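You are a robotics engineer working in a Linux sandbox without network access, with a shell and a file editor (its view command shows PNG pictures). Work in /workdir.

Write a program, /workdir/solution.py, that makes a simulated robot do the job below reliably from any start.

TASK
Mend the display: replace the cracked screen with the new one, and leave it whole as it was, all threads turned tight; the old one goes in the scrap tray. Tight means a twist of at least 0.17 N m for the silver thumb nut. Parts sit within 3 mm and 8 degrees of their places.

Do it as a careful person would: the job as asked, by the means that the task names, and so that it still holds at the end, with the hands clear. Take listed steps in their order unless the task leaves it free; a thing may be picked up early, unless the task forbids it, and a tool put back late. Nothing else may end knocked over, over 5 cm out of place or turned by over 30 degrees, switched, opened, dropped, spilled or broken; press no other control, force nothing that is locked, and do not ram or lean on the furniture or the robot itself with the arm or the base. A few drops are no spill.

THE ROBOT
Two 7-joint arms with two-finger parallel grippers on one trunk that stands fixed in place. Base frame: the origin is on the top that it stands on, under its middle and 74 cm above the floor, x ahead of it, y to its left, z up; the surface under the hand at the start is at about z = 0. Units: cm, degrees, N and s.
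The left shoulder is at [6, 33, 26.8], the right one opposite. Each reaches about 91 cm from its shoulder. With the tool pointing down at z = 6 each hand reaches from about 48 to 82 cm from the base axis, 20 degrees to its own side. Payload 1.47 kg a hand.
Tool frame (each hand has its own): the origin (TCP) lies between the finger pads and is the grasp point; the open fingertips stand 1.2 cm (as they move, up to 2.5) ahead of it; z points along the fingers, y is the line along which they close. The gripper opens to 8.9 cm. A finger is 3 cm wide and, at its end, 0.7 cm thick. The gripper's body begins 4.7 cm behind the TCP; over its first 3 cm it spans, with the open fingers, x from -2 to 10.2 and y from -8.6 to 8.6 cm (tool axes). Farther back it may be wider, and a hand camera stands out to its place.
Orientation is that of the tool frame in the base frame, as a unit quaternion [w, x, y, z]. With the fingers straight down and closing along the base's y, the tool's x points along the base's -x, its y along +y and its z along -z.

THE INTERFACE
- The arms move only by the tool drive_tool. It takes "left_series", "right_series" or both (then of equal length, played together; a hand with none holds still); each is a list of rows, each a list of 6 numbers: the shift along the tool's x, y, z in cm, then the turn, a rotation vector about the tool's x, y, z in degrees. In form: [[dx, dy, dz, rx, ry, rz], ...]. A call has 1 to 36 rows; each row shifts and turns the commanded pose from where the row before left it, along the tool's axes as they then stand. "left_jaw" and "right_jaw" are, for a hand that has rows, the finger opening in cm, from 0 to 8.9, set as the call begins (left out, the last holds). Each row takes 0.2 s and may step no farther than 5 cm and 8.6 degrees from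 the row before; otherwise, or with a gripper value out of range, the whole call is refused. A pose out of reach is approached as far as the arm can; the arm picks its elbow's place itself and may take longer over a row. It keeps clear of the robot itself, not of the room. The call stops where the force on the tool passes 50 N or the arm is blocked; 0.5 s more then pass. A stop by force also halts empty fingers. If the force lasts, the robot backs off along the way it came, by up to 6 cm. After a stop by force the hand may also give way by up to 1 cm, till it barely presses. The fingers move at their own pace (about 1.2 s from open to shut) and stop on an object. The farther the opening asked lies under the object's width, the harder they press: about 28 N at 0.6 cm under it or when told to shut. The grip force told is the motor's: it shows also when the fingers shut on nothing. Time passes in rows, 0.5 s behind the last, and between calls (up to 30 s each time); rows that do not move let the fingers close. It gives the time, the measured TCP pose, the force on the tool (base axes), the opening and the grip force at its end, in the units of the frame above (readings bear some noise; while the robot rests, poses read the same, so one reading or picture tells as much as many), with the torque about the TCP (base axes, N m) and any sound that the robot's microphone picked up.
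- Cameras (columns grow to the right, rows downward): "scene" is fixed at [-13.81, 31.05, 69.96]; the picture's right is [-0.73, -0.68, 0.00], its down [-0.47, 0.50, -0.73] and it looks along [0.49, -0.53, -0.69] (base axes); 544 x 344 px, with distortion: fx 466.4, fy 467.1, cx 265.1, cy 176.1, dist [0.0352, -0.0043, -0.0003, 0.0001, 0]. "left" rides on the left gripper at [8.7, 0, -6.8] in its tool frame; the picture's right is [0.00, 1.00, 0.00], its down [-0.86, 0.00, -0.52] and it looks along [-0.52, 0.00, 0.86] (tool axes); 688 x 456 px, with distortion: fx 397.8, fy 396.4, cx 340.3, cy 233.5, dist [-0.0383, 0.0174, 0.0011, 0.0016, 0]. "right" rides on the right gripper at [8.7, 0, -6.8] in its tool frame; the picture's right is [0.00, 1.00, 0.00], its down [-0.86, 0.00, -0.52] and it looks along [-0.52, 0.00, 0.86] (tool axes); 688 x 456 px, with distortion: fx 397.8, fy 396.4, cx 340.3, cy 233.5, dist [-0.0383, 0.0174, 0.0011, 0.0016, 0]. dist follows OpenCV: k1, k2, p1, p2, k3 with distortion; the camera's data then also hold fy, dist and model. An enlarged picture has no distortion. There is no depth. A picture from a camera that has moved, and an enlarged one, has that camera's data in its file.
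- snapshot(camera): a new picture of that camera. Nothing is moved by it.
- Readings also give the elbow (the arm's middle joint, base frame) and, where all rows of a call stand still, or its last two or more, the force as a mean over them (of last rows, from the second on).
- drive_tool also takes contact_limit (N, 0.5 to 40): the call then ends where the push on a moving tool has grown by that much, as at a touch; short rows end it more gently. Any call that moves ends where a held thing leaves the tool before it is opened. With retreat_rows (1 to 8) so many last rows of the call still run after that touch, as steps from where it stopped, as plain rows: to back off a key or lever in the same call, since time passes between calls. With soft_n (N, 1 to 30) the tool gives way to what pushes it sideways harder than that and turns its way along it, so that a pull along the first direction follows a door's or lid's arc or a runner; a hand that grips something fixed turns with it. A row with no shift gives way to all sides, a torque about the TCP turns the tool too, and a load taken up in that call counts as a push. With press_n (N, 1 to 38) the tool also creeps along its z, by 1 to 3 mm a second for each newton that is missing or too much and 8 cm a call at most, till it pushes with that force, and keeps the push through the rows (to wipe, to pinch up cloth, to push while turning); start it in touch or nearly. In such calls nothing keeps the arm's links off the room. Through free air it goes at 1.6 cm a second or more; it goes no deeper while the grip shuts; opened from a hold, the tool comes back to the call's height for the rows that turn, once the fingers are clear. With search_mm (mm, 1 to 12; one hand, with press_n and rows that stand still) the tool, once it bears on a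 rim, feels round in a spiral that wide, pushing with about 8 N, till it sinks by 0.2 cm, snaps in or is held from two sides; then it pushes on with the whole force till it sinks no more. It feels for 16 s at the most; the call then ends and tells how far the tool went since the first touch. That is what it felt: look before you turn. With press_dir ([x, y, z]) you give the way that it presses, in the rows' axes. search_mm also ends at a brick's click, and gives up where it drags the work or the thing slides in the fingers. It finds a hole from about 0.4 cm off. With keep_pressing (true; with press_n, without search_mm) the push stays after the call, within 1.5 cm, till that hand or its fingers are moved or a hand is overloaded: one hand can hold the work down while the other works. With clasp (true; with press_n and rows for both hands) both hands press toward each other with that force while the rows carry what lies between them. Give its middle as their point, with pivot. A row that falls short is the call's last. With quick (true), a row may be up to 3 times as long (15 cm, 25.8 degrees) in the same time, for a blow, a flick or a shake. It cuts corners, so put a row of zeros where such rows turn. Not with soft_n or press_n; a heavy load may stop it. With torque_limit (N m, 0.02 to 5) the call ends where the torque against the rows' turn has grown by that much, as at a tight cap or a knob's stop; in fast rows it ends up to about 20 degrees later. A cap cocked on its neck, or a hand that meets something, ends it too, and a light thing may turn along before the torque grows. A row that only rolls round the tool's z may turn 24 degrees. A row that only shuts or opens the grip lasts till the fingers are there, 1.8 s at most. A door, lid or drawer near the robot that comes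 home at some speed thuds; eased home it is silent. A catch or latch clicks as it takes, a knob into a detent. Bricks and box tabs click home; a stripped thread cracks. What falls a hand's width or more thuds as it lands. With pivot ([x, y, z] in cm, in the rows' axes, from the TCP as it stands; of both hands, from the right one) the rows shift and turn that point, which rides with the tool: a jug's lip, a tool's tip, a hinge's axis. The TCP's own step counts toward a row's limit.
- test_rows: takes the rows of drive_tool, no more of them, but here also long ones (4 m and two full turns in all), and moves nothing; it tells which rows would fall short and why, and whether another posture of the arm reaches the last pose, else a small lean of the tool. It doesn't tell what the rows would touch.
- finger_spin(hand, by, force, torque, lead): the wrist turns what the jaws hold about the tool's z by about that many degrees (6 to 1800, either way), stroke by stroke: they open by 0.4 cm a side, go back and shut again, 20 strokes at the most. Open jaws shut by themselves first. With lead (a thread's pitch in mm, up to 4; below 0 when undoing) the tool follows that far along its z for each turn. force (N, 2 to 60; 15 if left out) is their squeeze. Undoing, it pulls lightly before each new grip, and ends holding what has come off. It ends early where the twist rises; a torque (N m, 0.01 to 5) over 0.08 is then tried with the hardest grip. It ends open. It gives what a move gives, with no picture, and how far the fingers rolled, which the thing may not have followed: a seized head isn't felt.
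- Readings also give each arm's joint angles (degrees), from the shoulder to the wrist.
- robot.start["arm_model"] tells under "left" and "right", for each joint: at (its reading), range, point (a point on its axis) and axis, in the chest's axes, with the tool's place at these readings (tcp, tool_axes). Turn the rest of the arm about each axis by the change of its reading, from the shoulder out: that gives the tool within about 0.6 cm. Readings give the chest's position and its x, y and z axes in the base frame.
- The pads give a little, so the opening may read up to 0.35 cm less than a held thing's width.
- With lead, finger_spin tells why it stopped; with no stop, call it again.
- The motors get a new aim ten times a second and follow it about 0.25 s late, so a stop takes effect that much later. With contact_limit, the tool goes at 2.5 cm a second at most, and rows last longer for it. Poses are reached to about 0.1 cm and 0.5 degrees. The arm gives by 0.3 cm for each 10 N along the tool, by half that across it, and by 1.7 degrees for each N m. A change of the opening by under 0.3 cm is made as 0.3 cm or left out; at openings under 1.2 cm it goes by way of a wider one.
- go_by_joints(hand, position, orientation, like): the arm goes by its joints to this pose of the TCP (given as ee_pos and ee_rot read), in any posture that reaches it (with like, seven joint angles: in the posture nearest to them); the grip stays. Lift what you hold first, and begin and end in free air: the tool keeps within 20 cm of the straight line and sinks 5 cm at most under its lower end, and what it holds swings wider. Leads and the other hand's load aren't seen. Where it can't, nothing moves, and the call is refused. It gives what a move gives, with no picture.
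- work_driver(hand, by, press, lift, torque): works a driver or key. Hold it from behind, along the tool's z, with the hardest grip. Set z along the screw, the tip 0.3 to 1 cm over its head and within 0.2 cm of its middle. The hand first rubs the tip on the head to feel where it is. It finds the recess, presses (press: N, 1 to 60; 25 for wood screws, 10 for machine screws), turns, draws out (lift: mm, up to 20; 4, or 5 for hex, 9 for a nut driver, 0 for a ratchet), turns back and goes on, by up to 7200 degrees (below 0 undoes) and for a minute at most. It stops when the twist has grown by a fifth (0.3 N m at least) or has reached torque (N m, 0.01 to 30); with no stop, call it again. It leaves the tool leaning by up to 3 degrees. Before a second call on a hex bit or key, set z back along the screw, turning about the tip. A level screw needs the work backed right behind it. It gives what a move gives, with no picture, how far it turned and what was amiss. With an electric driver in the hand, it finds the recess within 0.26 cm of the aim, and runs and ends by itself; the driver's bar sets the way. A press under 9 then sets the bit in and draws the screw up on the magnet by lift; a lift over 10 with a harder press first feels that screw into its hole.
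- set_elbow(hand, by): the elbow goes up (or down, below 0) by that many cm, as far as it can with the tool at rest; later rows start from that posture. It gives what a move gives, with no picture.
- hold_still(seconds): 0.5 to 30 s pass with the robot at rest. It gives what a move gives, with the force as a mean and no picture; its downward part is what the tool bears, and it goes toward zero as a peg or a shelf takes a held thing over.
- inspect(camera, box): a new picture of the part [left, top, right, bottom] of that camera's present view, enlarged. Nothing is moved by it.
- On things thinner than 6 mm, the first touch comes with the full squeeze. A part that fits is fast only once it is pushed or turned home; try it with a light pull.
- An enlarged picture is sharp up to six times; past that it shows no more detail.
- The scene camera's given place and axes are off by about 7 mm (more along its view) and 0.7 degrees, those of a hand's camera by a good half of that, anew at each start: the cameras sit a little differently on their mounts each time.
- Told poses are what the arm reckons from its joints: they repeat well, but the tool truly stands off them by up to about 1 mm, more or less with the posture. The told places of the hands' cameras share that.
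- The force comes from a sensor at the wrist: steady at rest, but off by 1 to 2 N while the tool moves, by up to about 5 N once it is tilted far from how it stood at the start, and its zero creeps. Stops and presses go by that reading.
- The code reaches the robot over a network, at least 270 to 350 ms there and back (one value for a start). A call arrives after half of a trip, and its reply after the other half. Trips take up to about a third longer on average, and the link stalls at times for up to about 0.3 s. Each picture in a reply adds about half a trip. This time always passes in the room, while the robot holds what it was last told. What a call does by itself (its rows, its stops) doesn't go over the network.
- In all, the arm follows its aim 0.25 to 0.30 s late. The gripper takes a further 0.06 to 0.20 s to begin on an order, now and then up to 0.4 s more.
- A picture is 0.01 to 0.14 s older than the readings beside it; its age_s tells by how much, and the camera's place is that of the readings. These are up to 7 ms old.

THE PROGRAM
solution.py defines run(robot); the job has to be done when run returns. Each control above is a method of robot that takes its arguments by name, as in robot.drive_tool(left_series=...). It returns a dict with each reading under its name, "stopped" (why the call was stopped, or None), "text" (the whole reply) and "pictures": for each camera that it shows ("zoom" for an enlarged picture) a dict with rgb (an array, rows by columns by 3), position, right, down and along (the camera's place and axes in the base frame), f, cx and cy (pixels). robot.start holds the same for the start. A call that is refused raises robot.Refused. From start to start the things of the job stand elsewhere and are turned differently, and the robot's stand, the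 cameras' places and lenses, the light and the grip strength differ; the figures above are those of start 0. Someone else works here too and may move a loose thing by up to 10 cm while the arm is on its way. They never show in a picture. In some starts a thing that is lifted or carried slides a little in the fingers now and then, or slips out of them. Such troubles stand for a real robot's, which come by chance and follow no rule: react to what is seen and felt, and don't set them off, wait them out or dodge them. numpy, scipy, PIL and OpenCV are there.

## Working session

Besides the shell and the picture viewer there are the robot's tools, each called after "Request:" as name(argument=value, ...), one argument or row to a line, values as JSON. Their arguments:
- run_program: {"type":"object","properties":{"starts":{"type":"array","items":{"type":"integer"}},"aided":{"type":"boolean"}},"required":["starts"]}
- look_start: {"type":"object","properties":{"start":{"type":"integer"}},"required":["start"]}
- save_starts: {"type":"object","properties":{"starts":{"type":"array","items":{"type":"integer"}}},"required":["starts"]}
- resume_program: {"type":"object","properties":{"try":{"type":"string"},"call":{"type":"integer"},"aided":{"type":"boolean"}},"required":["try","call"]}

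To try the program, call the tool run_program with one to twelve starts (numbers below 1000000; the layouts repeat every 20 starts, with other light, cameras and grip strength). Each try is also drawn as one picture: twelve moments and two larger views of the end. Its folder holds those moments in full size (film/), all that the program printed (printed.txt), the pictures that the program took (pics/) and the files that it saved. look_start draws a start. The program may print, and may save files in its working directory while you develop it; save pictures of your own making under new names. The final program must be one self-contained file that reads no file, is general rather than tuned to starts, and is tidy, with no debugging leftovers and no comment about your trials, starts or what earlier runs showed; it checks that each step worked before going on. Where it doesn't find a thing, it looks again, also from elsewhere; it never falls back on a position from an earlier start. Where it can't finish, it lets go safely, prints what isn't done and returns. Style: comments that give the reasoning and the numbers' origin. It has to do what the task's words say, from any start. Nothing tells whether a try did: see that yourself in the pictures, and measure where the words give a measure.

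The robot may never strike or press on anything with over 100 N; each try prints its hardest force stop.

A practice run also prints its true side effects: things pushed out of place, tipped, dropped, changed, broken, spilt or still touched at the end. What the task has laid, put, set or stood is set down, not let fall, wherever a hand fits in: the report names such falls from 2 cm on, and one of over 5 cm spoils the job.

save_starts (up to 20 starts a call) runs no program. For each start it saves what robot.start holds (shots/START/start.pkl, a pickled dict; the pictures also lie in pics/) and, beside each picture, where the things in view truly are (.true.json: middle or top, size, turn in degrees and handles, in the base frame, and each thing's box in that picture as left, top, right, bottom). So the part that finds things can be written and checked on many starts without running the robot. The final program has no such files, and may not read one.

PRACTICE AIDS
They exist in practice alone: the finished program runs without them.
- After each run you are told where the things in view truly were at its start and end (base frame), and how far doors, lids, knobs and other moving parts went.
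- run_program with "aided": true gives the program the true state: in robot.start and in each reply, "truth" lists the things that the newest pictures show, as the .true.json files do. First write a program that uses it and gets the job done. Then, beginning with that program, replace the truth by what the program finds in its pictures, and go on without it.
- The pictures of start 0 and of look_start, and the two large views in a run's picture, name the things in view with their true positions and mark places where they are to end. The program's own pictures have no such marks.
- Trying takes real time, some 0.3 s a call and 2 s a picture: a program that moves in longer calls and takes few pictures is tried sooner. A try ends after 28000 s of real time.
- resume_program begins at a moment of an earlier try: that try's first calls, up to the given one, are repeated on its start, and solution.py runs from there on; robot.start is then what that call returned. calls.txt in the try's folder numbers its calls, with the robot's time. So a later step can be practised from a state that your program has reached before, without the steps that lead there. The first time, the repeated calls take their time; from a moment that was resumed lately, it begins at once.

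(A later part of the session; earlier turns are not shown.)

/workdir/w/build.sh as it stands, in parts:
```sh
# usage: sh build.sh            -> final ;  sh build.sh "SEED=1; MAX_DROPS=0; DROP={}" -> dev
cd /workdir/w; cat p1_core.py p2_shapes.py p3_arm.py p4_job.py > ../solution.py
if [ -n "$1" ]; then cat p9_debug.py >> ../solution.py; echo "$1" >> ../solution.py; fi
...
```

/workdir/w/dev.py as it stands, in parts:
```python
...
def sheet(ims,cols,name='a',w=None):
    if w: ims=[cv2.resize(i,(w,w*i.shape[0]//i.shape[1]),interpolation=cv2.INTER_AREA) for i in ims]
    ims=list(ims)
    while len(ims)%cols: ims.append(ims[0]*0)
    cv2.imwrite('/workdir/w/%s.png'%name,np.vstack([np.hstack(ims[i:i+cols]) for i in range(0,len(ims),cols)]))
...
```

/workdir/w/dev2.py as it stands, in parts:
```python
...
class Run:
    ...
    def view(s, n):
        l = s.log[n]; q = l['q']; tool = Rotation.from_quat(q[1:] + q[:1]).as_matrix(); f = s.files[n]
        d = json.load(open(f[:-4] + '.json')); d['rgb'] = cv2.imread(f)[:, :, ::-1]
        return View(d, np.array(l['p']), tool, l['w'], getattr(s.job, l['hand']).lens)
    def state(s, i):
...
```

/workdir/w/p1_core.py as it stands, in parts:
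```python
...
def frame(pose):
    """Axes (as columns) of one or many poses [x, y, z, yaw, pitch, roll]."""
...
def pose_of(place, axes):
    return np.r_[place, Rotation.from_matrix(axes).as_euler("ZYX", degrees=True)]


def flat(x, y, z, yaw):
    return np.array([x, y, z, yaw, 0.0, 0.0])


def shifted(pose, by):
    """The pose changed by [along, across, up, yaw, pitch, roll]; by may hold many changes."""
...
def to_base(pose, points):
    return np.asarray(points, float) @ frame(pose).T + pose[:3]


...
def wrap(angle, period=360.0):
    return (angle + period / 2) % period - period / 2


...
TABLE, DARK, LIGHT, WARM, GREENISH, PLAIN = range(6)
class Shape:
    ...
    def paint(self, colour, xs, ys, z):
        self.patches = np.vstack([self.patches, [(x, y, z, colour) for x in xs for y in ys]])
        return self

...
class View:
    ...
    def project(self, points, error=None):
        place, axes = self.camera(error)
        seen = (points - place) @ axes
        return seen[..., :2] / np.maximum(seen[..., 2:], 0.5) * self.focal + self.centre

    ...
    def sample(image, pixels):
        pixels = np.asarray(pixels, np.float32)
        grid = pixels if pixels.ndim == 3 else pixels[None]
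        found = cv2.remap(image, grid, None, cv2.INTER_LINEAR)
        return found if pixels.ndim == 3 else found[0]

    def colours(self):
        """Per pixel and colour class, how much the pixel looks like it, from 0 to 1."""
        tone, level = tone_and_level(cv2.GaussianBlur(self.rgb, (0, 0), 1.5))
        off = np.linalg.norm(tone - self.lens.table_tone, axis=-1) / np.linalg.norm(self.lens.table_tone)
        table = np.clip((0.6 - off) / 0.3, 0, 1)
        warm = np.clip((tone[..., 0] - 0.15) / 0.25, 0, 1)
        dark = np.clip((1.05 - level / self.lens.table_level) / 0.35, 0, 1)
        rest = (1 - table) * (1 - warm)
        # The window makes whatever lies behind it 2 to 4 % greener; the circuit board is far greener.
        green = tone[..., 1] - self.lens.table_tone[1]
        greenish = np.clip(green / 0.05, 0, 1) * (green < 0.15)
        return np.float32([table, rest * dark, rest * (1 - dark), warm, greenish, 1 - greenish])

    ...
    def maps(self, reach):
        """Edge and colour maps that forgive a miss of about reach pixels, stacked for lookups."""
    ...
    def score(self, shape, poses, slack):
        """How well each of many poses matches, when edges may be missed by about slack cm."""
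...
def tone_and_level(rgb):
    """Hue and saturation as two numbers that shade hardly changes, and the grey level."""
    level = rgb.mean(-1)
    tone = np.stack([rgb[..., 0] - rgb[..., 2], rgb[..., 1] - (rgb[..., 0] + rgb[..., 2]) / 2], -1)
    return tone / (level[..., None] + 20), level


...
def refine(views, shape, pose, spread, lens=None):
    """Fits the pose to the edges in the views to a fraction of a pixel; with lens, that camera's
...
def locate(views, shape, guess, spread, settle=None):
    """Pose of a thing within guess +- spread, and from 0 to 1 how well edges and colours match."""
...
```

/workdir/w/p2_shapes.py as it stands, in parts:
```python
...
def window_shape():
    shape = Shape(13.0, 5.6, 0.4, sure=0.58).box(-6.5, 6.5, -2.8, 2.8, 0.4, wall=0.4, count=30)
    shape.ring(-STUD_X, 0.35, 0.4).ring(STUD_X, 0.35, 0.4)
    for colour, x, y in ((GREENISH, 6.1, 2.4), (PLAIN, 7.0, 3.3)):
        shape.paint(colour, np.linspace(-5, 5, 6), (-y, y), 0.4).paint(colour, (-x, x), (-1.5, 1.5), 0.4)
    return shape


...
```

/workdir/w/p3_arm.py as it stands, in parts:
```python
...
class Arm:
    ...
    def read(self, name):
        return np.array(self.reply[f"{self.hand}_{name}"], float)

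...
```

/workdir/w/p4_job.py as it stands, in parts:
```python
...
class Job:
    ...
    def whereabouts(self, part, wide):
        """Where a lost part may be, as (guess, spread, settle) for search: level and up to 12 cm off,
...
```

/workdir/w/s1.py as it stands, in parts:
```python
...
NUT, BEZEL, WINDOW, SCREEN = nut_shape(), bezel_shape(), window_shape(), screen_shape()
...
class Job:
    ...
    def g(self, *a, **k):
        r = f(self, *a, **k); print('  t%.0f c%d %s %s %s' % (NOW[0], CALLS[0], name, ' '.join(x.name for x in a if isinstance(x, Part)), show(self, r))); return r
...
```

```bash
cd /workdir/w; cp p4_job.py p4_v3.py; cat > t14.py <<'E'
exec(open('/workdir/w/dev2.py').read())
for name in ('035_start17','035_start2','035_start0'):
    r=Run(name)
    print(name); os.system(f"grep -nE 'DROPPED|SOUGHT|trying|seek|Stopped' /workdir/runs/{name}/printed.txt | cut -c1-150 | head -60")
    for i,s in enumerate(r.states):
        l=r.log[s['view']]; print(i,s['view'],s['part'],np.round(s['poses'][s['part']],1),[t for t in l['truth'] or [] if 'window' in t['name']])
E
python t14.py
```

```text
34:  DROPPED bezel at [22.88 -6.91  6.4  89.61  0.    0.  ]
35:bezel: dropped on purpose; trying again
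36:    #14 seek BEZEL [23.07 -7.8   3.4  85.53  0.    0.  ] q0.51 LOW 37s
37:    #14 seek BEZEL [ 22.91 -15.9    4.31  88.47   3.14   1.69] q0.51 LOW 15s
38:    #14 seek BEZEL [23.14 -6.23  3.17 88.9  10.23 -0.14] q0.94 62s
39:    #17 seek BEZEL [23.17 -6.25  3.17 88.93 10.32 -0.38] q0.91 17s
40:  t331 c122 SOUGHT bezel EST [23.17 -6.18  3.57] yaw 89 tilt 10 TRUE [23.2, -6.1, 3.6] yaw -91.0 tilt 10
68:  DROPPED window at [22.88 -9.59  6.4  89.52  0.    0.  ]
69:window: dropped on purpose; trying again
70:    #33 seek WINDOW [ 23.02 -14.02   3.    89.42   0.     0.  ] q0.58 44s
71:    #33 seek WINDOW [ 22.58 -14.23   2.66  89.36  -0.67  -8.1 ] q0.61 14s
72:    #33 seek WINDOW [ 23.02 -14.19   3.58  89.36  -0.45 -13.68] q0.58 50s
73:    #36 seek WINDOW [ 22.96 -14.16   2.7   89.33   1.74   0.01] q0.59 16s
74:    #39 seek WINDOW [ 22.98 -14.05   2.68  89.69   2.7    0.43] q0.59 20s
75:    #42 seek WINDOW [ 22.97 -14.33   3.    89.69   0.     0.  ] q0.58 LOW 49s
76:    #42 seek WINDOW [ 23.07 -14.21   3.74  89.34  -0.96 -11.09] q0.61 14s
77:    #42 seek WINDOW [ 23.06 -14.21   3.7   89.32  -0.92 -11.23] q0.61 45s
78:    #45 seek WINDOW [ 22.96 -14.22   3.1   89.83   1.86 -15.09] q0.59 14s
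79:    #48 seek WINDOW [ 22.93 -14.21   3.14  89.89   0.99 -16.17] q0.57 LOW 11s
80:  t628 c244 SOUGHT window EST [ 22.84 -14.08   3.2 ] yaw 90 tilt 0 TRUE [27.1, -10.2, 2.0] yaw -88.0 tilt 40
83:window: the fingers did not close on it; trying again
84:window: the arm fell short of its aim; trying again
85:    #53 seek WINDOW [ 23.01 -14.27   3.    89.57   0.     0.  ] q0.56 LOW 26s
86:    #53 seek WINDOW [ 23.01 -14.05   3.42  89.55   0.05 -12.46] q0.60 10s
87:    #53 seek WINDOW [ 23.03 -14.34   3.6   89.06  -1.09 -11.31] q0.59 33s
88:    #56 seek WINDOW [ 22.75 -14.05   2.85  89.97   0.91 -11.16] q0.57 LOW 5s
89:    #59 seek WINDOW [ 22.94 -14.24   3.19  89.95   1.49 -16.42] q0.56 LOW 6s
90:    #62 seek WINDOW [ 22.54 -14.48   3.    89.61   0.     0.  ] q0.60 18s
91:    #62 seek WINDOW [ 22.66 -14.17   2.82  90.18   1.23  -8.45] q0.62 5s
92:    #62 seek WINDOW [ 23.08 -14.25   3.76  89.49   1.11 -11.32] q0.60 14s
93:    #65 seek WINDOW [ 23.01 -14.27   2.63  89.54   0.18   0.2 ] q0.60 6s
94:    #68 seek WINDOW [ 22.99 -14.29   2.62  89.49   0.02  -0.01] q0.61 5s
95:  t803 c303 SOUGHT window EST [ 22.84 -14.1    3.2 ] yaw 90 tilt 0 TRUE [27.0, -10.3, 2.0] yaw -90.0 tilt 40
98:window: the fingers did not close on it; trying again
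99:    #73 seek WINDOW [ 23.04 -14.35   3.    89.49   0.     0.  ] q0.61 14s
100:    #73 seek WINDOW [ 23.03 -14.33   2.84  89.55   2.06  -0.37] q0.62 4s
101:    #73 seek WINDOW [ 26.7  -11.1    1.91  89.61  -0.01  42.09] q0.80 16s
102:    #76 seek WINDOW [ 26.68 -11.08   1.85  89.74   0.06  41.98] q0.82 4s
103:  t881 c329 SOUGHT window EST [ 26.82 -11.08   2.  ] yaw 90 tilt 42 TRUE [26.9, -11.0, 2.0] yaw -90.0 tilt 41
105:Stopped: PUSH. Not done: fit the new screen, the window and the bezel; put on the nuts and tighten them.
39:  DROPPED window at [ 27.84 -15.95   6.4   90.03   0.     0.  ]
40:window: dropped on purpose; trying again
41:    #16 seek WINDOW [ 28.02 -19.02   3.    89.95   0.     0.  ] q0.61 41s
42:    #16 seek WINDOW [ 28.02 -18.87   3.47  89.95  -0.13 -11.94] q0.63 17s
43:    #16 seek WINDOW [ 28.04 -18.87   3.58  89.79  -0.54 -11.57] q0.63 66s
44:    #19 seek WINDOW [ 27.97 -19.09   3.22  90.02   0.22 -12.77] q0.57 LOW 20s
45:    #22 seek WINDOW [ 27.98 -19.14   2.75  89.88   0.07  -0.89] q0.60 17s
46:    #25 seek WINDOW [ 28.01 -18.99   3.    89.86   0.     0.  ] q0.61 47s
47:    #25 seek WINDOW [ 27.62 -19.09   2.7   89.95   0.15  -6.82] q0.68 13s
48:    #25 seek WINDOW [ 28.05 -18.97   3.61  90.28   1.23 -10.23] q0.66 40s
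49:    #28 seek WINDOW [ 27.95 -19.15   2.78  90.13  -0.08   0.49] q0.61 19s
50:    #31 seek WINDOW [ 27.95 -19.12   3.27  90.12   0.41 -12.86] q0.59 19s
51:  t461 c171 SOUGHT window EST [ 27.84 -18.95   3.2 ] yaw 90 tilt 0 TRUE [23.6, -16.0, 1.9] yaw -90.0 tilt 39
53:window: the fingers did not close on it; trying again
54:    #35 seek WINDOW [ 27.84 -18.88   3.    90.04   0.     0.  ] q0.56 LOW 42s
55:    #35 seek WINDOW [ 27.82 -18.85   2.8   90.11   0.42  -1.94] q0.63 18s
56:    #35 seek WINDOW [ 27.98 -19.11   3.14  90.03   0.26  -3.61] q0.62 53s
57:    #38 seek WINDOW [ 27.72 -18.92   2.45  90.17   0.46  -1.89] q0.64 18s
58:    #41 seek WINDOW [ 27.82 -18.91   2.78  90.34   3.39  -0.21] q0.62 15s
59:    #44 seek WINDOW [ 27.87 -18.88   3.    90.06   0.     0.  ] q0.63 27s
60:    #44 seek WINDOW [ 27.86 -18.82   2.88  89.84  -0.98  -1.54] q0.66 11s
61:    #44 seek WINDOW [ 28.13 -19.11   3.51  90.83   2.12  -3.76] q0.62 32s
62:    #47 seek WINDOW [ 27.71 -18.91   2.46  90.21   0.5   -2.37] q0.64 11s
63:    #50 seek WINDOW [ 27.72 -18.91   2.45  90.18   0.42  -2.35] q0.63 8s
64:  t642 c232 SOUGHT window EST [ 28.05 -18.91   3.2 ] yaw 92 tilt 0 TRUE [23.9, -16.2, 1.9] yaw -90.0 tilt 39
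66:window: the fingers met something; trying again
67:    #54 seek WINDOW [ 28.09 -19.32   3.    89.94   0.     0.  ] q0.64 18s
68:    #54 seek WINDOW [ 27.84 -18.9    2.81  90.07   0.57  -3.36] q0.65 7s
69:    #54 seek WINDOW [ 28.04 -19.15   3.24  89.94  -0.21  -5.09] q0.65 19s
70:    #57 seek WINDOW [ 27.83 -18.92   2.76  89.96   3.35  -0.46] q0.63 5s
71:    #60 seek WINDOW [ 27.73 -18.95   2.47  90.11   0.29  -2.  ] q0.64 7s
72:    #63 seek WINDOW [ 27.85 -18.89   3.    90.12   0.     0.  ] q0.63 11s
73:    #63 seek WINDOW [ 27.82 -18.84   2.88  89.76  -1.29  -1.14] q0.67 4s
74:    #63 seek WINDOW [ 28.22 -19.06   3.58  91.76   3.43  -6.31] q0.61 16s
75:    #66 seek WINDOW [ 27.71 -18.92   2.46  90.11   0.32  -1.9 ] q0.63 6s
76:    #69 seek WINDOW [ 27.72 -18.94   2.46  90.16   0.44  -2.48] q0.65 4s
77:  t818 c292 SOUGHT window EST [ 28.12 -18.96   3.2 ] yaw 92 tilt 0 TRUE [23.8, -16.2, 1.9] yaw -90.0 tilt 38
79:window: the arm fell short of its aim; trying again
80:window: the arm fell short of its aim; trying again
81:    #73 seek WINDOW [ 27.77 -19.17   3.    90.11   0.     0.  ] q0.59 12s
82:    #73 seek WINDOW [ 27.76 -19.18   2.85  90.21   2.04  -0.61] q0.65 5s
83:    #73 seek WINDOW [ 24.85 -16.58   2.47  89.94   0.08 -50.51] q0.66 15s
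84:    #76 seek WINDOW [ 24.64 -16.53   2.14  90.11   0.09 -50.32] q0.72 4s
85:  t893 c317 SOUGHT window EST [ 24.49 -16.53   2.27] yaw 90 tilt 50 TRUE [24.6, -16.5, 2.3] yaw -90.0 tilt 50
86:Stopped: PUSH. Not done: take off the nuts, the bezel and the window; put the cracked screen in the scrap tray; fit the new screen, the window and 
60:  DROPPED window at [27.88 -3.27  6.4  90.24  0.    0.  ]
61:window: dropped on purpose; trying again
62:    #27 seek WINDOW [28.38 -0.33  1.4  92.79  0.    0.  ] q0.56 LOW 64s
63:    #27 seek WINDOW [ 27.67 -14.12   2.66  90.32   0.04  -5.3 ] q0.55 LOW 19s
64:    #27 seek WINDOW [28.52 -1.09  1.87 96.79 10.62  1.01] q0.82 45s
65:    #30 seek WINDOW [28.52 -1.11  1.78 96.51  9.92  1.18] q0.82 17s
66:  t445 c187 SOUGHT window EST [28.52 -1.07  1.98] yaw 97 tilt 10 TRUE [28.6, -1.1, 2.0] yaw -83.0 tilt 10
69:  DROPPED window at [28.31 -5.74  6.4  94.71  0.    0.  ]
70:window: dropped on purpose; trying again
71:    #34 seek WINDOW [ 28.05 -14.     3.    90.32   0.     0.  ] q0.56 LOW 42s
72:    #34 seek WINDOW [ 27.76 -14.05   2.74  90.15  -0.55  -8.9 ] q0.56 LOW 19s
73:    #34 seek WINDOW [ 28.05 -13.97   3.51  90.58   0.85 -10.75] q0.56 LOW 49s
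74:    #37 seek WINDOW [ 27.93 -14.02   3.07  89.34   4.76  -1.1 ] q0.51 LOW 20s
75:    #40 seek WINDOW [ 28.01 -14.1    2.61  90.16  -0.26  -0.45] q0.56 LOW 14s
76:    #43 seek WINDOW [ 27.69 -13.91   3.    90.25   0.     0.  ] q0.59 49s
77:    #43 seek WINDOW [ 27.74 -13.89   2.81  89.76  -2.7   -5.66] q0.60 12s
78:    #43 seek WINDOW [ 28.07 -13.95   3.5   90.44   0.9   -5.65] q0.56 LOW 43s
79:    #46 seek WINDOW [ 28.03 -14.1    2.59  90.12  -0.35  -0.32] q0.55 LOW 11s
80:    #49 seek WINDOW [ 28.   -14.12   2.59  90.18  -0.44  -0.98] q0.56 LOW 12s
81:    #52 seek WINDOW [ 28.09 -14.     3.    90.12   0.     0.  ] q0.52 LOW 35s
82:    #52 seek WINDOW [ 27.8  -14.13   2.82  91.58   4.03  -9.99] q0.54 LOW 10s
83:    #52 seek WINDOW [ 27.94 -14.04   3.34  90.56   0.89  -6.18] q0.51 LOW 26s
84:    #55 seek WINDOW [ 27.72 -13.92   2.44  90.56   1.2  -12.88] q0.53 LOW 7s
85:    #58 seek WINDOW [ 28.03 -14.12   2.64  90.29  -0.47  -0.41] q0.56 LOW 9s
86:  t700 c269 SOUGHT window EST [28.15 -8.3   6.59] yaw 95 tilt 0 TRUE [31.4, -6.3, 2.0] yaw -62.0 tilt 41
87:Stopped: the window was not found. Not done: fit the new screen, the window and the bezel; put on the nuts and tighten them.
035_start17
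0 12 bezel [22.9 -4.3  6.4 89.5 -0.   0.2] [{'name': 'clear cover window', 'centre': [22.9, -14.0, 3.2], 'size': [13.0, 5.6, 0.4], 'yaw': -90.0, 'tilt': 0, 'foot_top_z': [3.0, 3.4]}]
1 31 window [ 22.8 -12.1   6.4  89.5   0.1  -0. ] [{'name': 'clear cover window', 'centre': [27.1, -10.2, 2.0], 'size': [13.0, 5.6, 0.4], 'yaw': -88.0, 'tilt': 40, 'foot_top_z': [0.0, 3.9]}]
2 51 window [ 22.8 -14.1   3.   89.6   0.    0. ] [{'name': 'clear cover window', 'centre': [27.0, -10.3, 2.0], 'size': [13.0, 5.6, 0.4], 'yaw': -90.0, 'tilt': 40, 'foot_top_z': [0.0, 3.9]}]
3 71 window [ 22.8 -14.1   3.   89.5   0.    0. ] [{'name': 'clear cover window', 'centre': [26.9, -11.0, 2.0], 'size': [13.0, 5.6, 0.4], 'yaw': -90.0, 'tilt': 41, 'foot_top_z': [0.0, 4.0]}]
035_start2
0 14 window [ 27.9 -13.3   6.4  89.9   0.   -0. ] [{'name': 'clear cover window', 'centre': [23.6, -16.0, 1.9], 'size': [13.0, 5.6, 0.4], 'yaw': -90.0, 'tilt': 39, 'foot_top_z': [0.0, 3.8]}]
1 33 window [ 28.  -18.9   3.   92.2   0.    0. ] [{'name': 'clear cover window', 'centre': [23.9, -16.2, 1.9], 'size': [13.0, 5.6, 0.4], 'yaw': -90.0, 'tilt': 39, 'foot_top_z': [0.0, 3.8]}]
2 52 window [ 28.1 -19.    3.   91.8   0.    0. ] [{'name': 'clear cover window', 'centre': [23.8, -16.2, 1.9], 'size': [13.0, 5.6, 0.4], 'yaw': -90.0, 'tilt': 38, 'foot_top_z': [0.0, 3.8]}]
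3 71 window [ 27.9 -18.9   3.   89.9   0.    0. ] [{'name': 'clear cover window', 'centre': [24.6, -16.5, 2.3], 'size': [13.0, 5.6, 0.4], 'yaw': -90.0, 'tilt': 50, 'foot_top_z': [0.0, 4.6]}]
035_start0
0 25 window [27.9 -5.9  6.4 90.4 -0.1 -0.1] [{'name': 'clear cover window', 'centre': [28.6, -1.1, 2.0], 'size': [13.0, 5.6, 0.4], 'yaw': -83.0, 'tilt': 10, 'foot_top_z': [0.6, 3.4]}]
1 32 window [28.1 -8.3  6.4 94.7  0.2  0.2] [{'name': 'clear cover window', 'centre': [31.4, -6.3, 2.0], 'size': [13.0, 5.6, 0.4], 'yaw': -62.0, 'tilt': 41, 'foot_top_z': [0.0, 4.0]}]
```

```bash
cd /workdir/w; cat > t15.py <<'E'
exec(open('/workdir/w/dev2.py').read())
def true_pose(views, t, shape):
    best=None
    for k in range(0,360,15):
        ax=np.array([np.cos(np.radians(k)),np.sin(np.radians(k)),0])
        R=Rotation.from_rotvec(ax*t['tilt'],degrees=True).as_matrix()
        # yaw so that the x axis heads along t['yaw']
        ys=np.arange(-180,180,0.5); c=[abs(wrap(pose_of([0,0,0],R@frame(flat(0,0,0,y)))[3]-t['yaw']-180)) for y in ys[::4]]
        A=R@frame(flat(0,0,0,ys[::4][int(np.argmin(c))]))
        p=pose_of(np.array(t['centre'])-A[:,2]*shape.size[2]/2,A)
        s=sum(v.score(shape,p[None],0.2)[0] for v in views)
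        if best is None or s>best[0]: best=(s,p)
        if t['tilt']==0: break
    return refine(views,shape,best[1],[.15,.15,.15,2,3,3])
def parts(views,shape,p):
    out=[]
    for v in views:
        px=v.project(to_base(p,shape.patches[:,:3])); m=v.maps(3)[v.BINS:]
        f=np.array([v.sample(m[int(c)],[q])[0] for q,c in zip(px,shape.patches[:,3])]); ok=v.sample(v.clear,px)>0
        out.append([f[ok&(shape.patches[:,3]==c)].mean() if (ok&(shape.patches[:,3]==c)).any() else np.nan for c in (GREENISH,PLAIN)])
    return np.array(out).T
if __name__=='__main__':
  for d in sorted(glob.glob('/workdir/runs/03[0-5]_start*')):
    name=os.path.basename(d)
    try: r=Run(name)
    except Exception as e: continue
    for i,s in enumerate(r.states):
        if s['part']!='window': continue
        j,part,n=r.state(i); t=[t for t in r.log[n]['truth'] or [] if 'window' in t['name']]
        if not t: continue
        views=[r.view(k) for k in range(n,n+3)]
        p,share=true_pose(views,t[0],WINDOW); g=parts(views,WINDOW,p)
        f,fs=refine(views,WINDOW,shifted(j.display,[0,0,2.7]),[.3,.3,.3,2,3,6]); gf=parts(views,WINDOW,f)
        print(name,i,np.round(p,1),'share %.2f'%share,'G',g[0],'P',g[1],'| seat %.2f'%fs,'G',gf[0],'P',gf[1])
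E
python t15.py 2>&1 | cut -c1-220
```

```text
035_start0 0 [28.5 -1.1  1.8 96.5  9.8  1.1] share 0.83 G [0.59 0.76 0.74] P [0.87 0.89 0.87] | seat 0.61 G [0.03 0.04 0.05] P [0.69 0.83 0.93]
035_start0 1 [ 31.2  -6.3   1.8 118.   -0.4  41.9] share 0.83 G [0.4  0.43 0.45] P [0.74 0.93 0.92] | seat 0.62 G [0.02 0.06 0.11] P [0.78 0.84 0.89]
035_start17 1 [ 26.9 -10.3   1.8  92.   -0.2  41. ] share 0.91 G [0.44 0.49 0.5 ] P [0.9  0.98 0.92] | seat 0.79 G [0.14 0.2  0.21] P [0.68 0.84 0.77]
035_start17 2 [ 26.8 -10.4   1.8  89.6  -0.2  41. ] share 0.90 G [0.43 0.48 0.47] P [0.93 0.98 0.94] | seat 0.72 G [0.16 0.2  0.22] P [0.65 0.85 0.81]
035_start17 3 [ 26.7 -11.1   1.8  89.7  -0.2  42.1] share 0.89 G [0.46 0.52 0.46] P [0.92 0.98 0.95] | seat 0.73 G [0.2  0.21 0.26] P [0.65 0.81 0.82]
035_start2 0 [ 23.6 -16.    1.8  90.    0.1 -39.1] share 0.77 G [0.55 0.3  0.27] P [0.88 0.69 0.68] | seat 0.87 G [0.28 0.34 0.33] P [0.42 0.71 0.82]
035_start2 1 [ 23.9 -16.2   1.8  89.9  -0.  -39.5] share 0.66 G [0.52 0.38 0.35] P [0.9  0.69 0.68] | seat 0.73 G [0.31 0.32 0.38] P [0.46 0.78 0.8 ]
035_start2 2 [ 23.9 -16.3   1.8  89.9   0.1 -39.1] share 0.65 G [0.52 0.36 0.36] P [0.89 0.7  0.67] | seat 0.72 G [0.3  0.3  0.33] P [0.48 0.72 0.73]
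035_start2 3 [ 24.7 -16.5   2.2  90.   -0.  -50.4] share 0.88 G [0.4  0.27 0.28] P [0.87 0.72 0.69] | seat 0.73 G [0.28 0.29 0.35] P [0.51 0.81 0.83]
035_start3 2 [28.9  7.4  1.1 76.7  0.  -0.1] share 0.90 G [0.76 0.73 0.8 ] P [0.79 0.81 0.81] | seat 0.86 G [ nan 0.05 0.06] P [nan  1.  1.]
035_start4 0 [26.2  3.4  1.2 89.7 -0.  -0.4] share 0.92 G [0.75 0.83 0.79] P [0.73 0.64 0.57] | seat 0.87 G [ nan 0.21 0.26] P [ nan 0.9  0.97]
035_start7 0 [25.5 -1.6  2.2 93.3  6.1 13.5] share 0.98 G [0.59 0.65 0.65] P [0.92 0.86 0.89] | seat 0.70 G [0.14 0.07 0.07] P [0.72 0.89 0.97]
035_start7 1 [25.4 -1.5  2.2 95.6  5.7 14.4] share 0.96 G [0.55 0.64 0.65] P [0.93 0.87 0.9 ] | seat 0.83 G [0.05 0.05 0.07] P [0.77 0.92 0.97]
```

```bash
cd /workdir/w; cat > t16.py <<'E'
exec(open('/workdir/w/t15.py').read().split("if __name__")[0])
ims=[]
for name,i,k in (('035_start2',0,0),('035_start2',0,1),('035_start17',1,1),('035_start0',1,1)):
    r=Run(name); j,part,n=r.state(i); v=r.view(n+k)
    tone,level=tone_and_level(cv2.GaussianBlur(v.rgb,(0,0),1.5)); g=tone[...,1]-v.lens.table_tone[1]
    print(v.lens.table_tone)
    ims+= [np.uint8(v.rgb[:,:,::-1]), cv2.applyColorMap(np.uint8(np.clip((g+0.05)/0.2,0,1)*255),cv2.COLORMAP_TURBO)]
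sheet(ims,2,w=560)
E
python t16.py
```

```text
[-0.52  0.01]
[-0.52  0.01]
[-0.43  0.02]
[-0.45  0.03]
```

View /workdir/w/a.png

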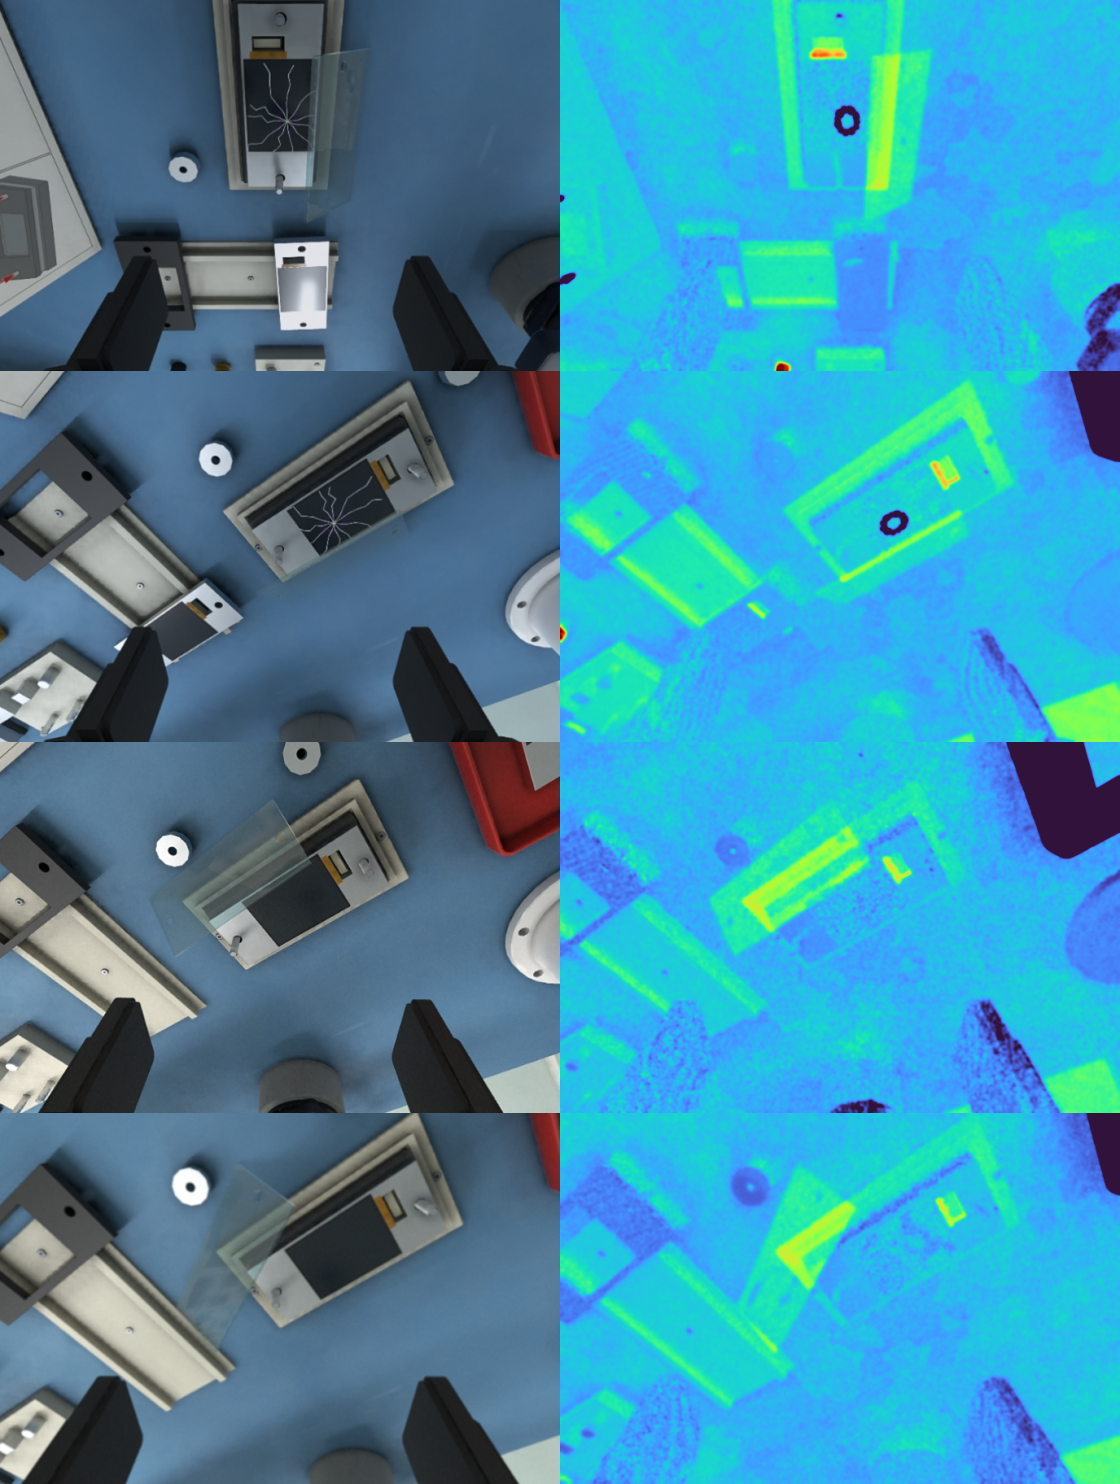

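```bash
cd /workdir/w; cat > t17.py <<'E'
exec(open('/workdir/w/t15.py').read().split("if __name__")[0])
ims=[]
for name,i,k in (('035_start2',0,0),('035_start4',0,1),('035_start17',1,1),('035_start0',1,1),('035_start3',2,1),('035_start7',0,1)):
    r=Run(name); j,part,n=r.state(i); v=r.view(n+k)
    tone,level=tone_and_level(cv2.GaussianBlur(v.rgb,(0,0),1.5)); T=v.lens.table_tone
    g=tone[...,1]-T[1]-0.4*np.maximum(tone[...,0]-T[0]-0.47,0)
    ims.append(cv2.applyColorMap(np.uint8(np.clip((g+0.05)/0.2,0,1)*255),cv2.COLORMAP_TURBO))
    h,_,_=np.histogram2d(tone[...,1].ravel(),tone[...,0].ravel(),[228,344],[[-.07,.15],[-.7,.3]])
    im=cv2.resize(cv2.applyColorMap(np.uint8(np.clip(np.log1p(h[::-1])*45,0,255)),cv2.COLORMAP_INFERNO),(688,456))
    for x in np.arange(-.7,.3,.1): cv2.putText(im,'%.1f'%x,(int((x+.7)*688),450),0,.5,(255,255,255),1)
    for y in np.arange(-.04,.15,.02): cv2.putText(im,'%.2f'%y,(0,int((.15-y)/.22*456)),0,.5,(255,255,255),1)
    ims.append(im)
sheet(ims,4,w=470)
E
python t17.py
```

```text
(no output)
```

View /workdir/w/a.png

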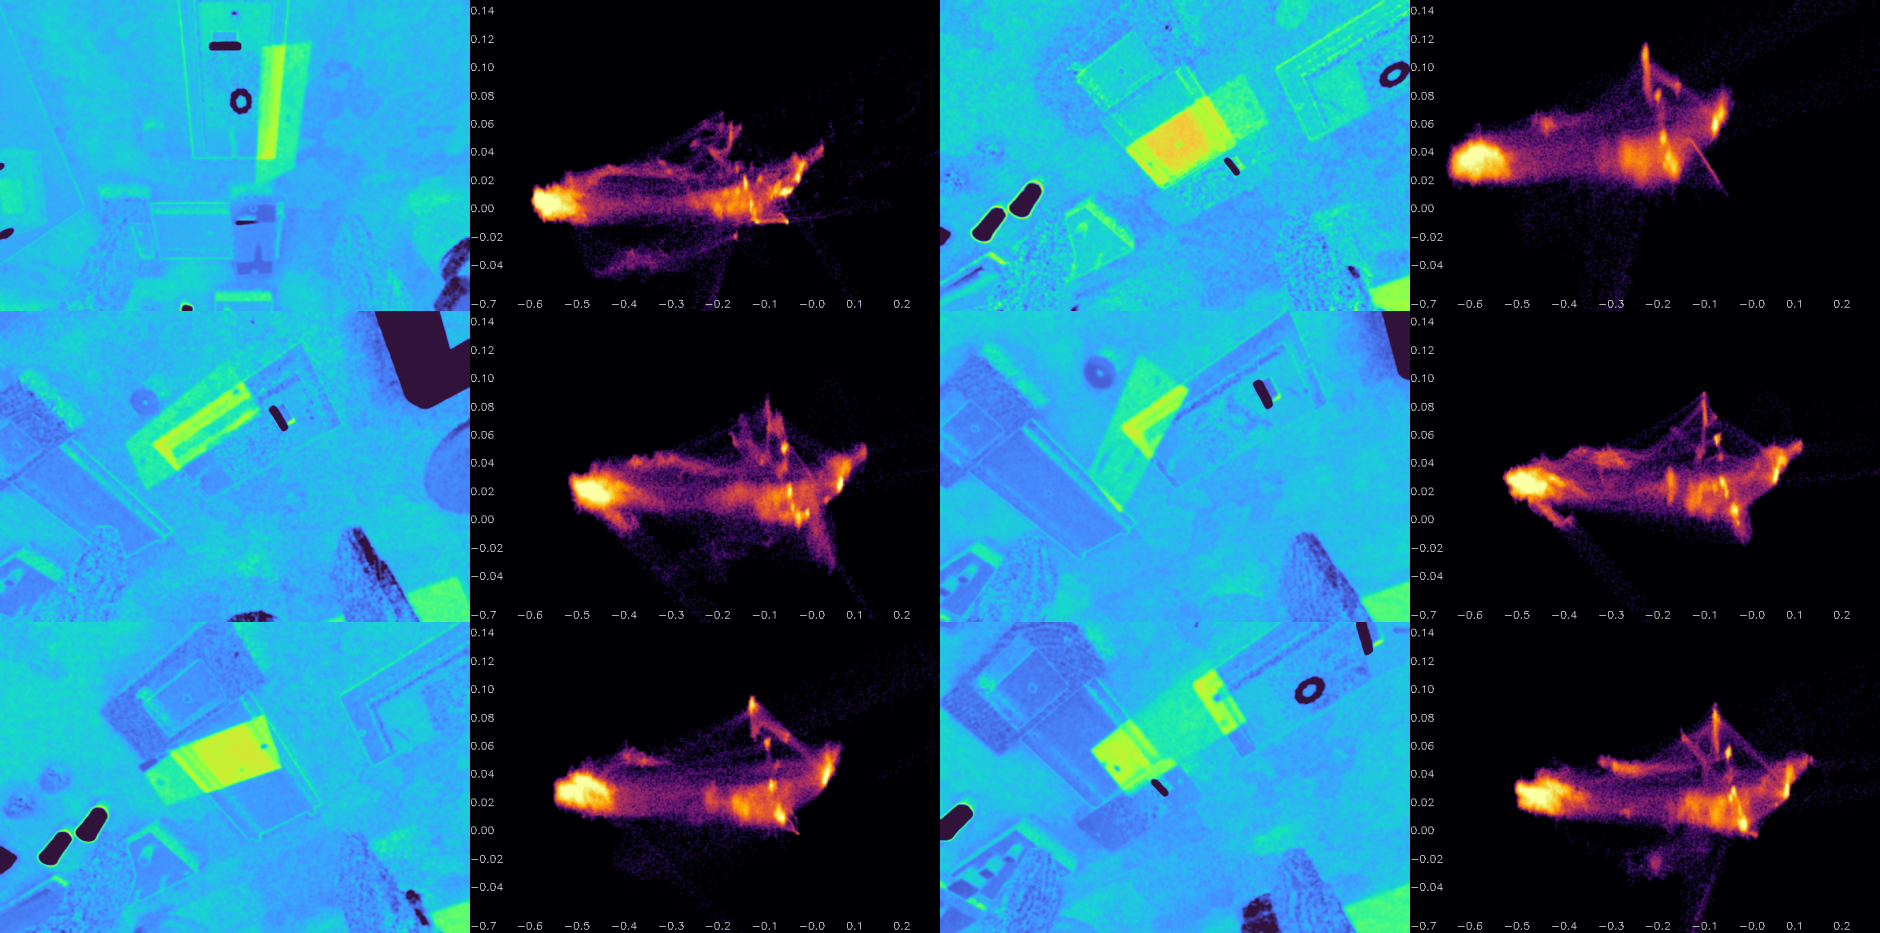

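```bash
cd /workdir/w; python - <<'E'
s=open('p1_core.py').read()
old=s[s.index("        # The window makes whatever"):s.index("        return np.float32([table, rest * dark")]
new='''        # The window makes whatever lies behind it 2 to 6 % greener; the circuit board is far greener.
        # Greys are 0.47 warmer than the table, and the cream jig and rack turn greener beyond that.
        warmer, green = np.moveaxis(tone - self.lens.table_tone, -1, 0)
        green = green - 0.4 * np.maximum(warmer - 0.47, 0)
        greenish = np.clip((green - 0.004) / 0.02, 0, 1) * (green < 0.15)
'''
open('p1_core.py','w').write(s.replace(old,new))
s=open('p2_shapes.py').read()
s=s.replace('''(-x, x), (-1.5, 1.5), 0.4)
    return shape
''','''(-x, x), (-1.5, 1.5), 0.4)
    return shape.paint(GREENISH, np.linspace(-4.5, 4.5, 6), (-1, 1), 0.4)
''')
open('p2_shapes.py','w').write(s)
E
cat > t18.py <<'E'
exec(open('/workdir/w/t15.py').read().split("if __name__")[0])
cases=[a.split(':') for a in sys.argv[1:]]
for name,i in cases:
    r=Run(name); j,part,n=r.state(int(i)); key={'new screen':'new','cracked screen':'cracked'}.get(part.name,part.name)
    t=[t for k in range(3) for t in r.log[n+k]['truth'] or [] if key in t['name'] and 'centre' in t][0]
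    views=[r.view(k) for k in range(n,n+3)]; t0=time.time()
    found=[locate(views,part.shape,*pl) for pl in j.whereabouts(part,False)]
    print(name,i,part.name,t['centre'],t['yaw'],t['tilt'],'%.0fs'%(time.time()-t0))
    for p,q in found: print('    ',p,'q%.2f'%q,'OK'*int(np.linalg.norm(to_base(p,[0,0,part.height/2])-t['centre'])<0.4),flush=True)
E
python t18.py 035_start0:0 035_start0:1 035_start17:1 035_start17:2 035_start7:0 > o1.txt & python t18.py 035_start2:0 035_start2:1 035_start2:3 035_start3:2 035_start4:0 > o2.txt; wait; cat o1.txt o2.txt
```

```text
035_start0 0 window [28.6, -1.1, 2.0] -83.0 10 31s
     [28.37 -0.33  1.4  92.52  0.    0.  ] q0.60 
     [ 27.73 -13.41   2.76  91.24   1.98  -5.69] q0.48 
     [28.52 -1.09  1.86 96.75 10.47  1.01] q0.89 OK
035_start0 1 window [31.4, -6.3, 2.0] -62.0 41 31s
     [ 28.05 -14.     3.    90.33   0.     0.  ] q0.48 
     [ 27.76 -14.05   2.74  90.14  -0.6   -8.87] q0.48 
     [ 31.09  -6.37   1.78 116.6    0.16  39.05] q0.70 OK
035_start17 1 window [27.1, -10.2, 2.0] -88.0 40 28s
     [ 23.02 -14.02   3.    89.43   0.     0.  ] q0.52 
     [ 23.   -14.19   3.47  89.49   0.15 -12.59] q0.51 
     [ 26.89 -10.27   1.85  91.98  -0.13  40.96] q0.88 OK
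035_start17 2 window [27.0, -10.3, 2.0] -90.0 40 31s
     [ 23.01 -14.27   3.    89.57   0.     0.  ] q0.50 
     [ 23.01 -14.34   3.5   89.32  -1.33 -12.19] q0.53 
     [ 26.76 -10.39   1.83  89.58  -0.07  41.05] q0.88 OK
035_start7 0 window [25.6, -1.5, 2.4] -87.0 14 30s
     [25.58 -0.95  2.2  92.14  0.    0.  ] q0.60 
     [ 22.65 -14.11   2.69  89.89  -0.1   -7.19] q0.50 
     [25.55 -1.58  2.27 93.19  6.07 13.94] q0.94 OK
035_start2 0 window [23.6, -16.0, 1.9] -90.0 39 34s
     [ 28.02 -19.02   3.    89.96   0.     0.  ] q0.61 
     [ 28.02 -18.87   3.46  89.96  -0.02 -12.02] q0.62 
     [ 28.03 -18.87   3.55  89.88  -0.19 -11.54] q0.61 
035_start2 1 window [23.9, -16.2, 1.9] -90.0 39 31s
     [ 27.84 -18.88   3.    90.04   0.     0.  ] q0.54 
     [ 27.82 -18.85   2.8   90.11   0.42  -1.95] q0.60 
     [ 27.8  -19.1    3.13  90.1   -0.08   5.76] q0.57 
035_start2 3 window [24.6, -16.5, 2.3] -90.0 50 31s
     [ 27.77 -19.17   3.    90.11   0.     0.  ] q0.58 
     [ 27.76 -19.18   2.85  90.23   2.03  -0.61] q0.64 
     [ 24.68 -16.53   2.19  90.03  -0.05 -50.4 ] q0.70 OK
035_start3 2 window [28.8, 7.5, 1.4] -103.0 0 30s
     [28.92  7.42  1.2  76.69  0.    0.  ] q0.92 OK
     [ 23.04 -14.32   2.72  89.33  -2.04   0.66] q0.56 
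     [28.91  7.37  1.39 76.77  0.19 -4.95] q0.89 OK
035_start4 0 window [26.3, 3.3, 1.4] -90.0 0 29s
     [26.23  3.4   1.2  89.69  0.    0.  ] q0.87 OK
     [ 23.14 -13.23   2.86  90.54   1.27  -4.26] q0.69 
     [26.23  3.4   1.32 89.74 -1.22  0.02] q0.85 OK
```

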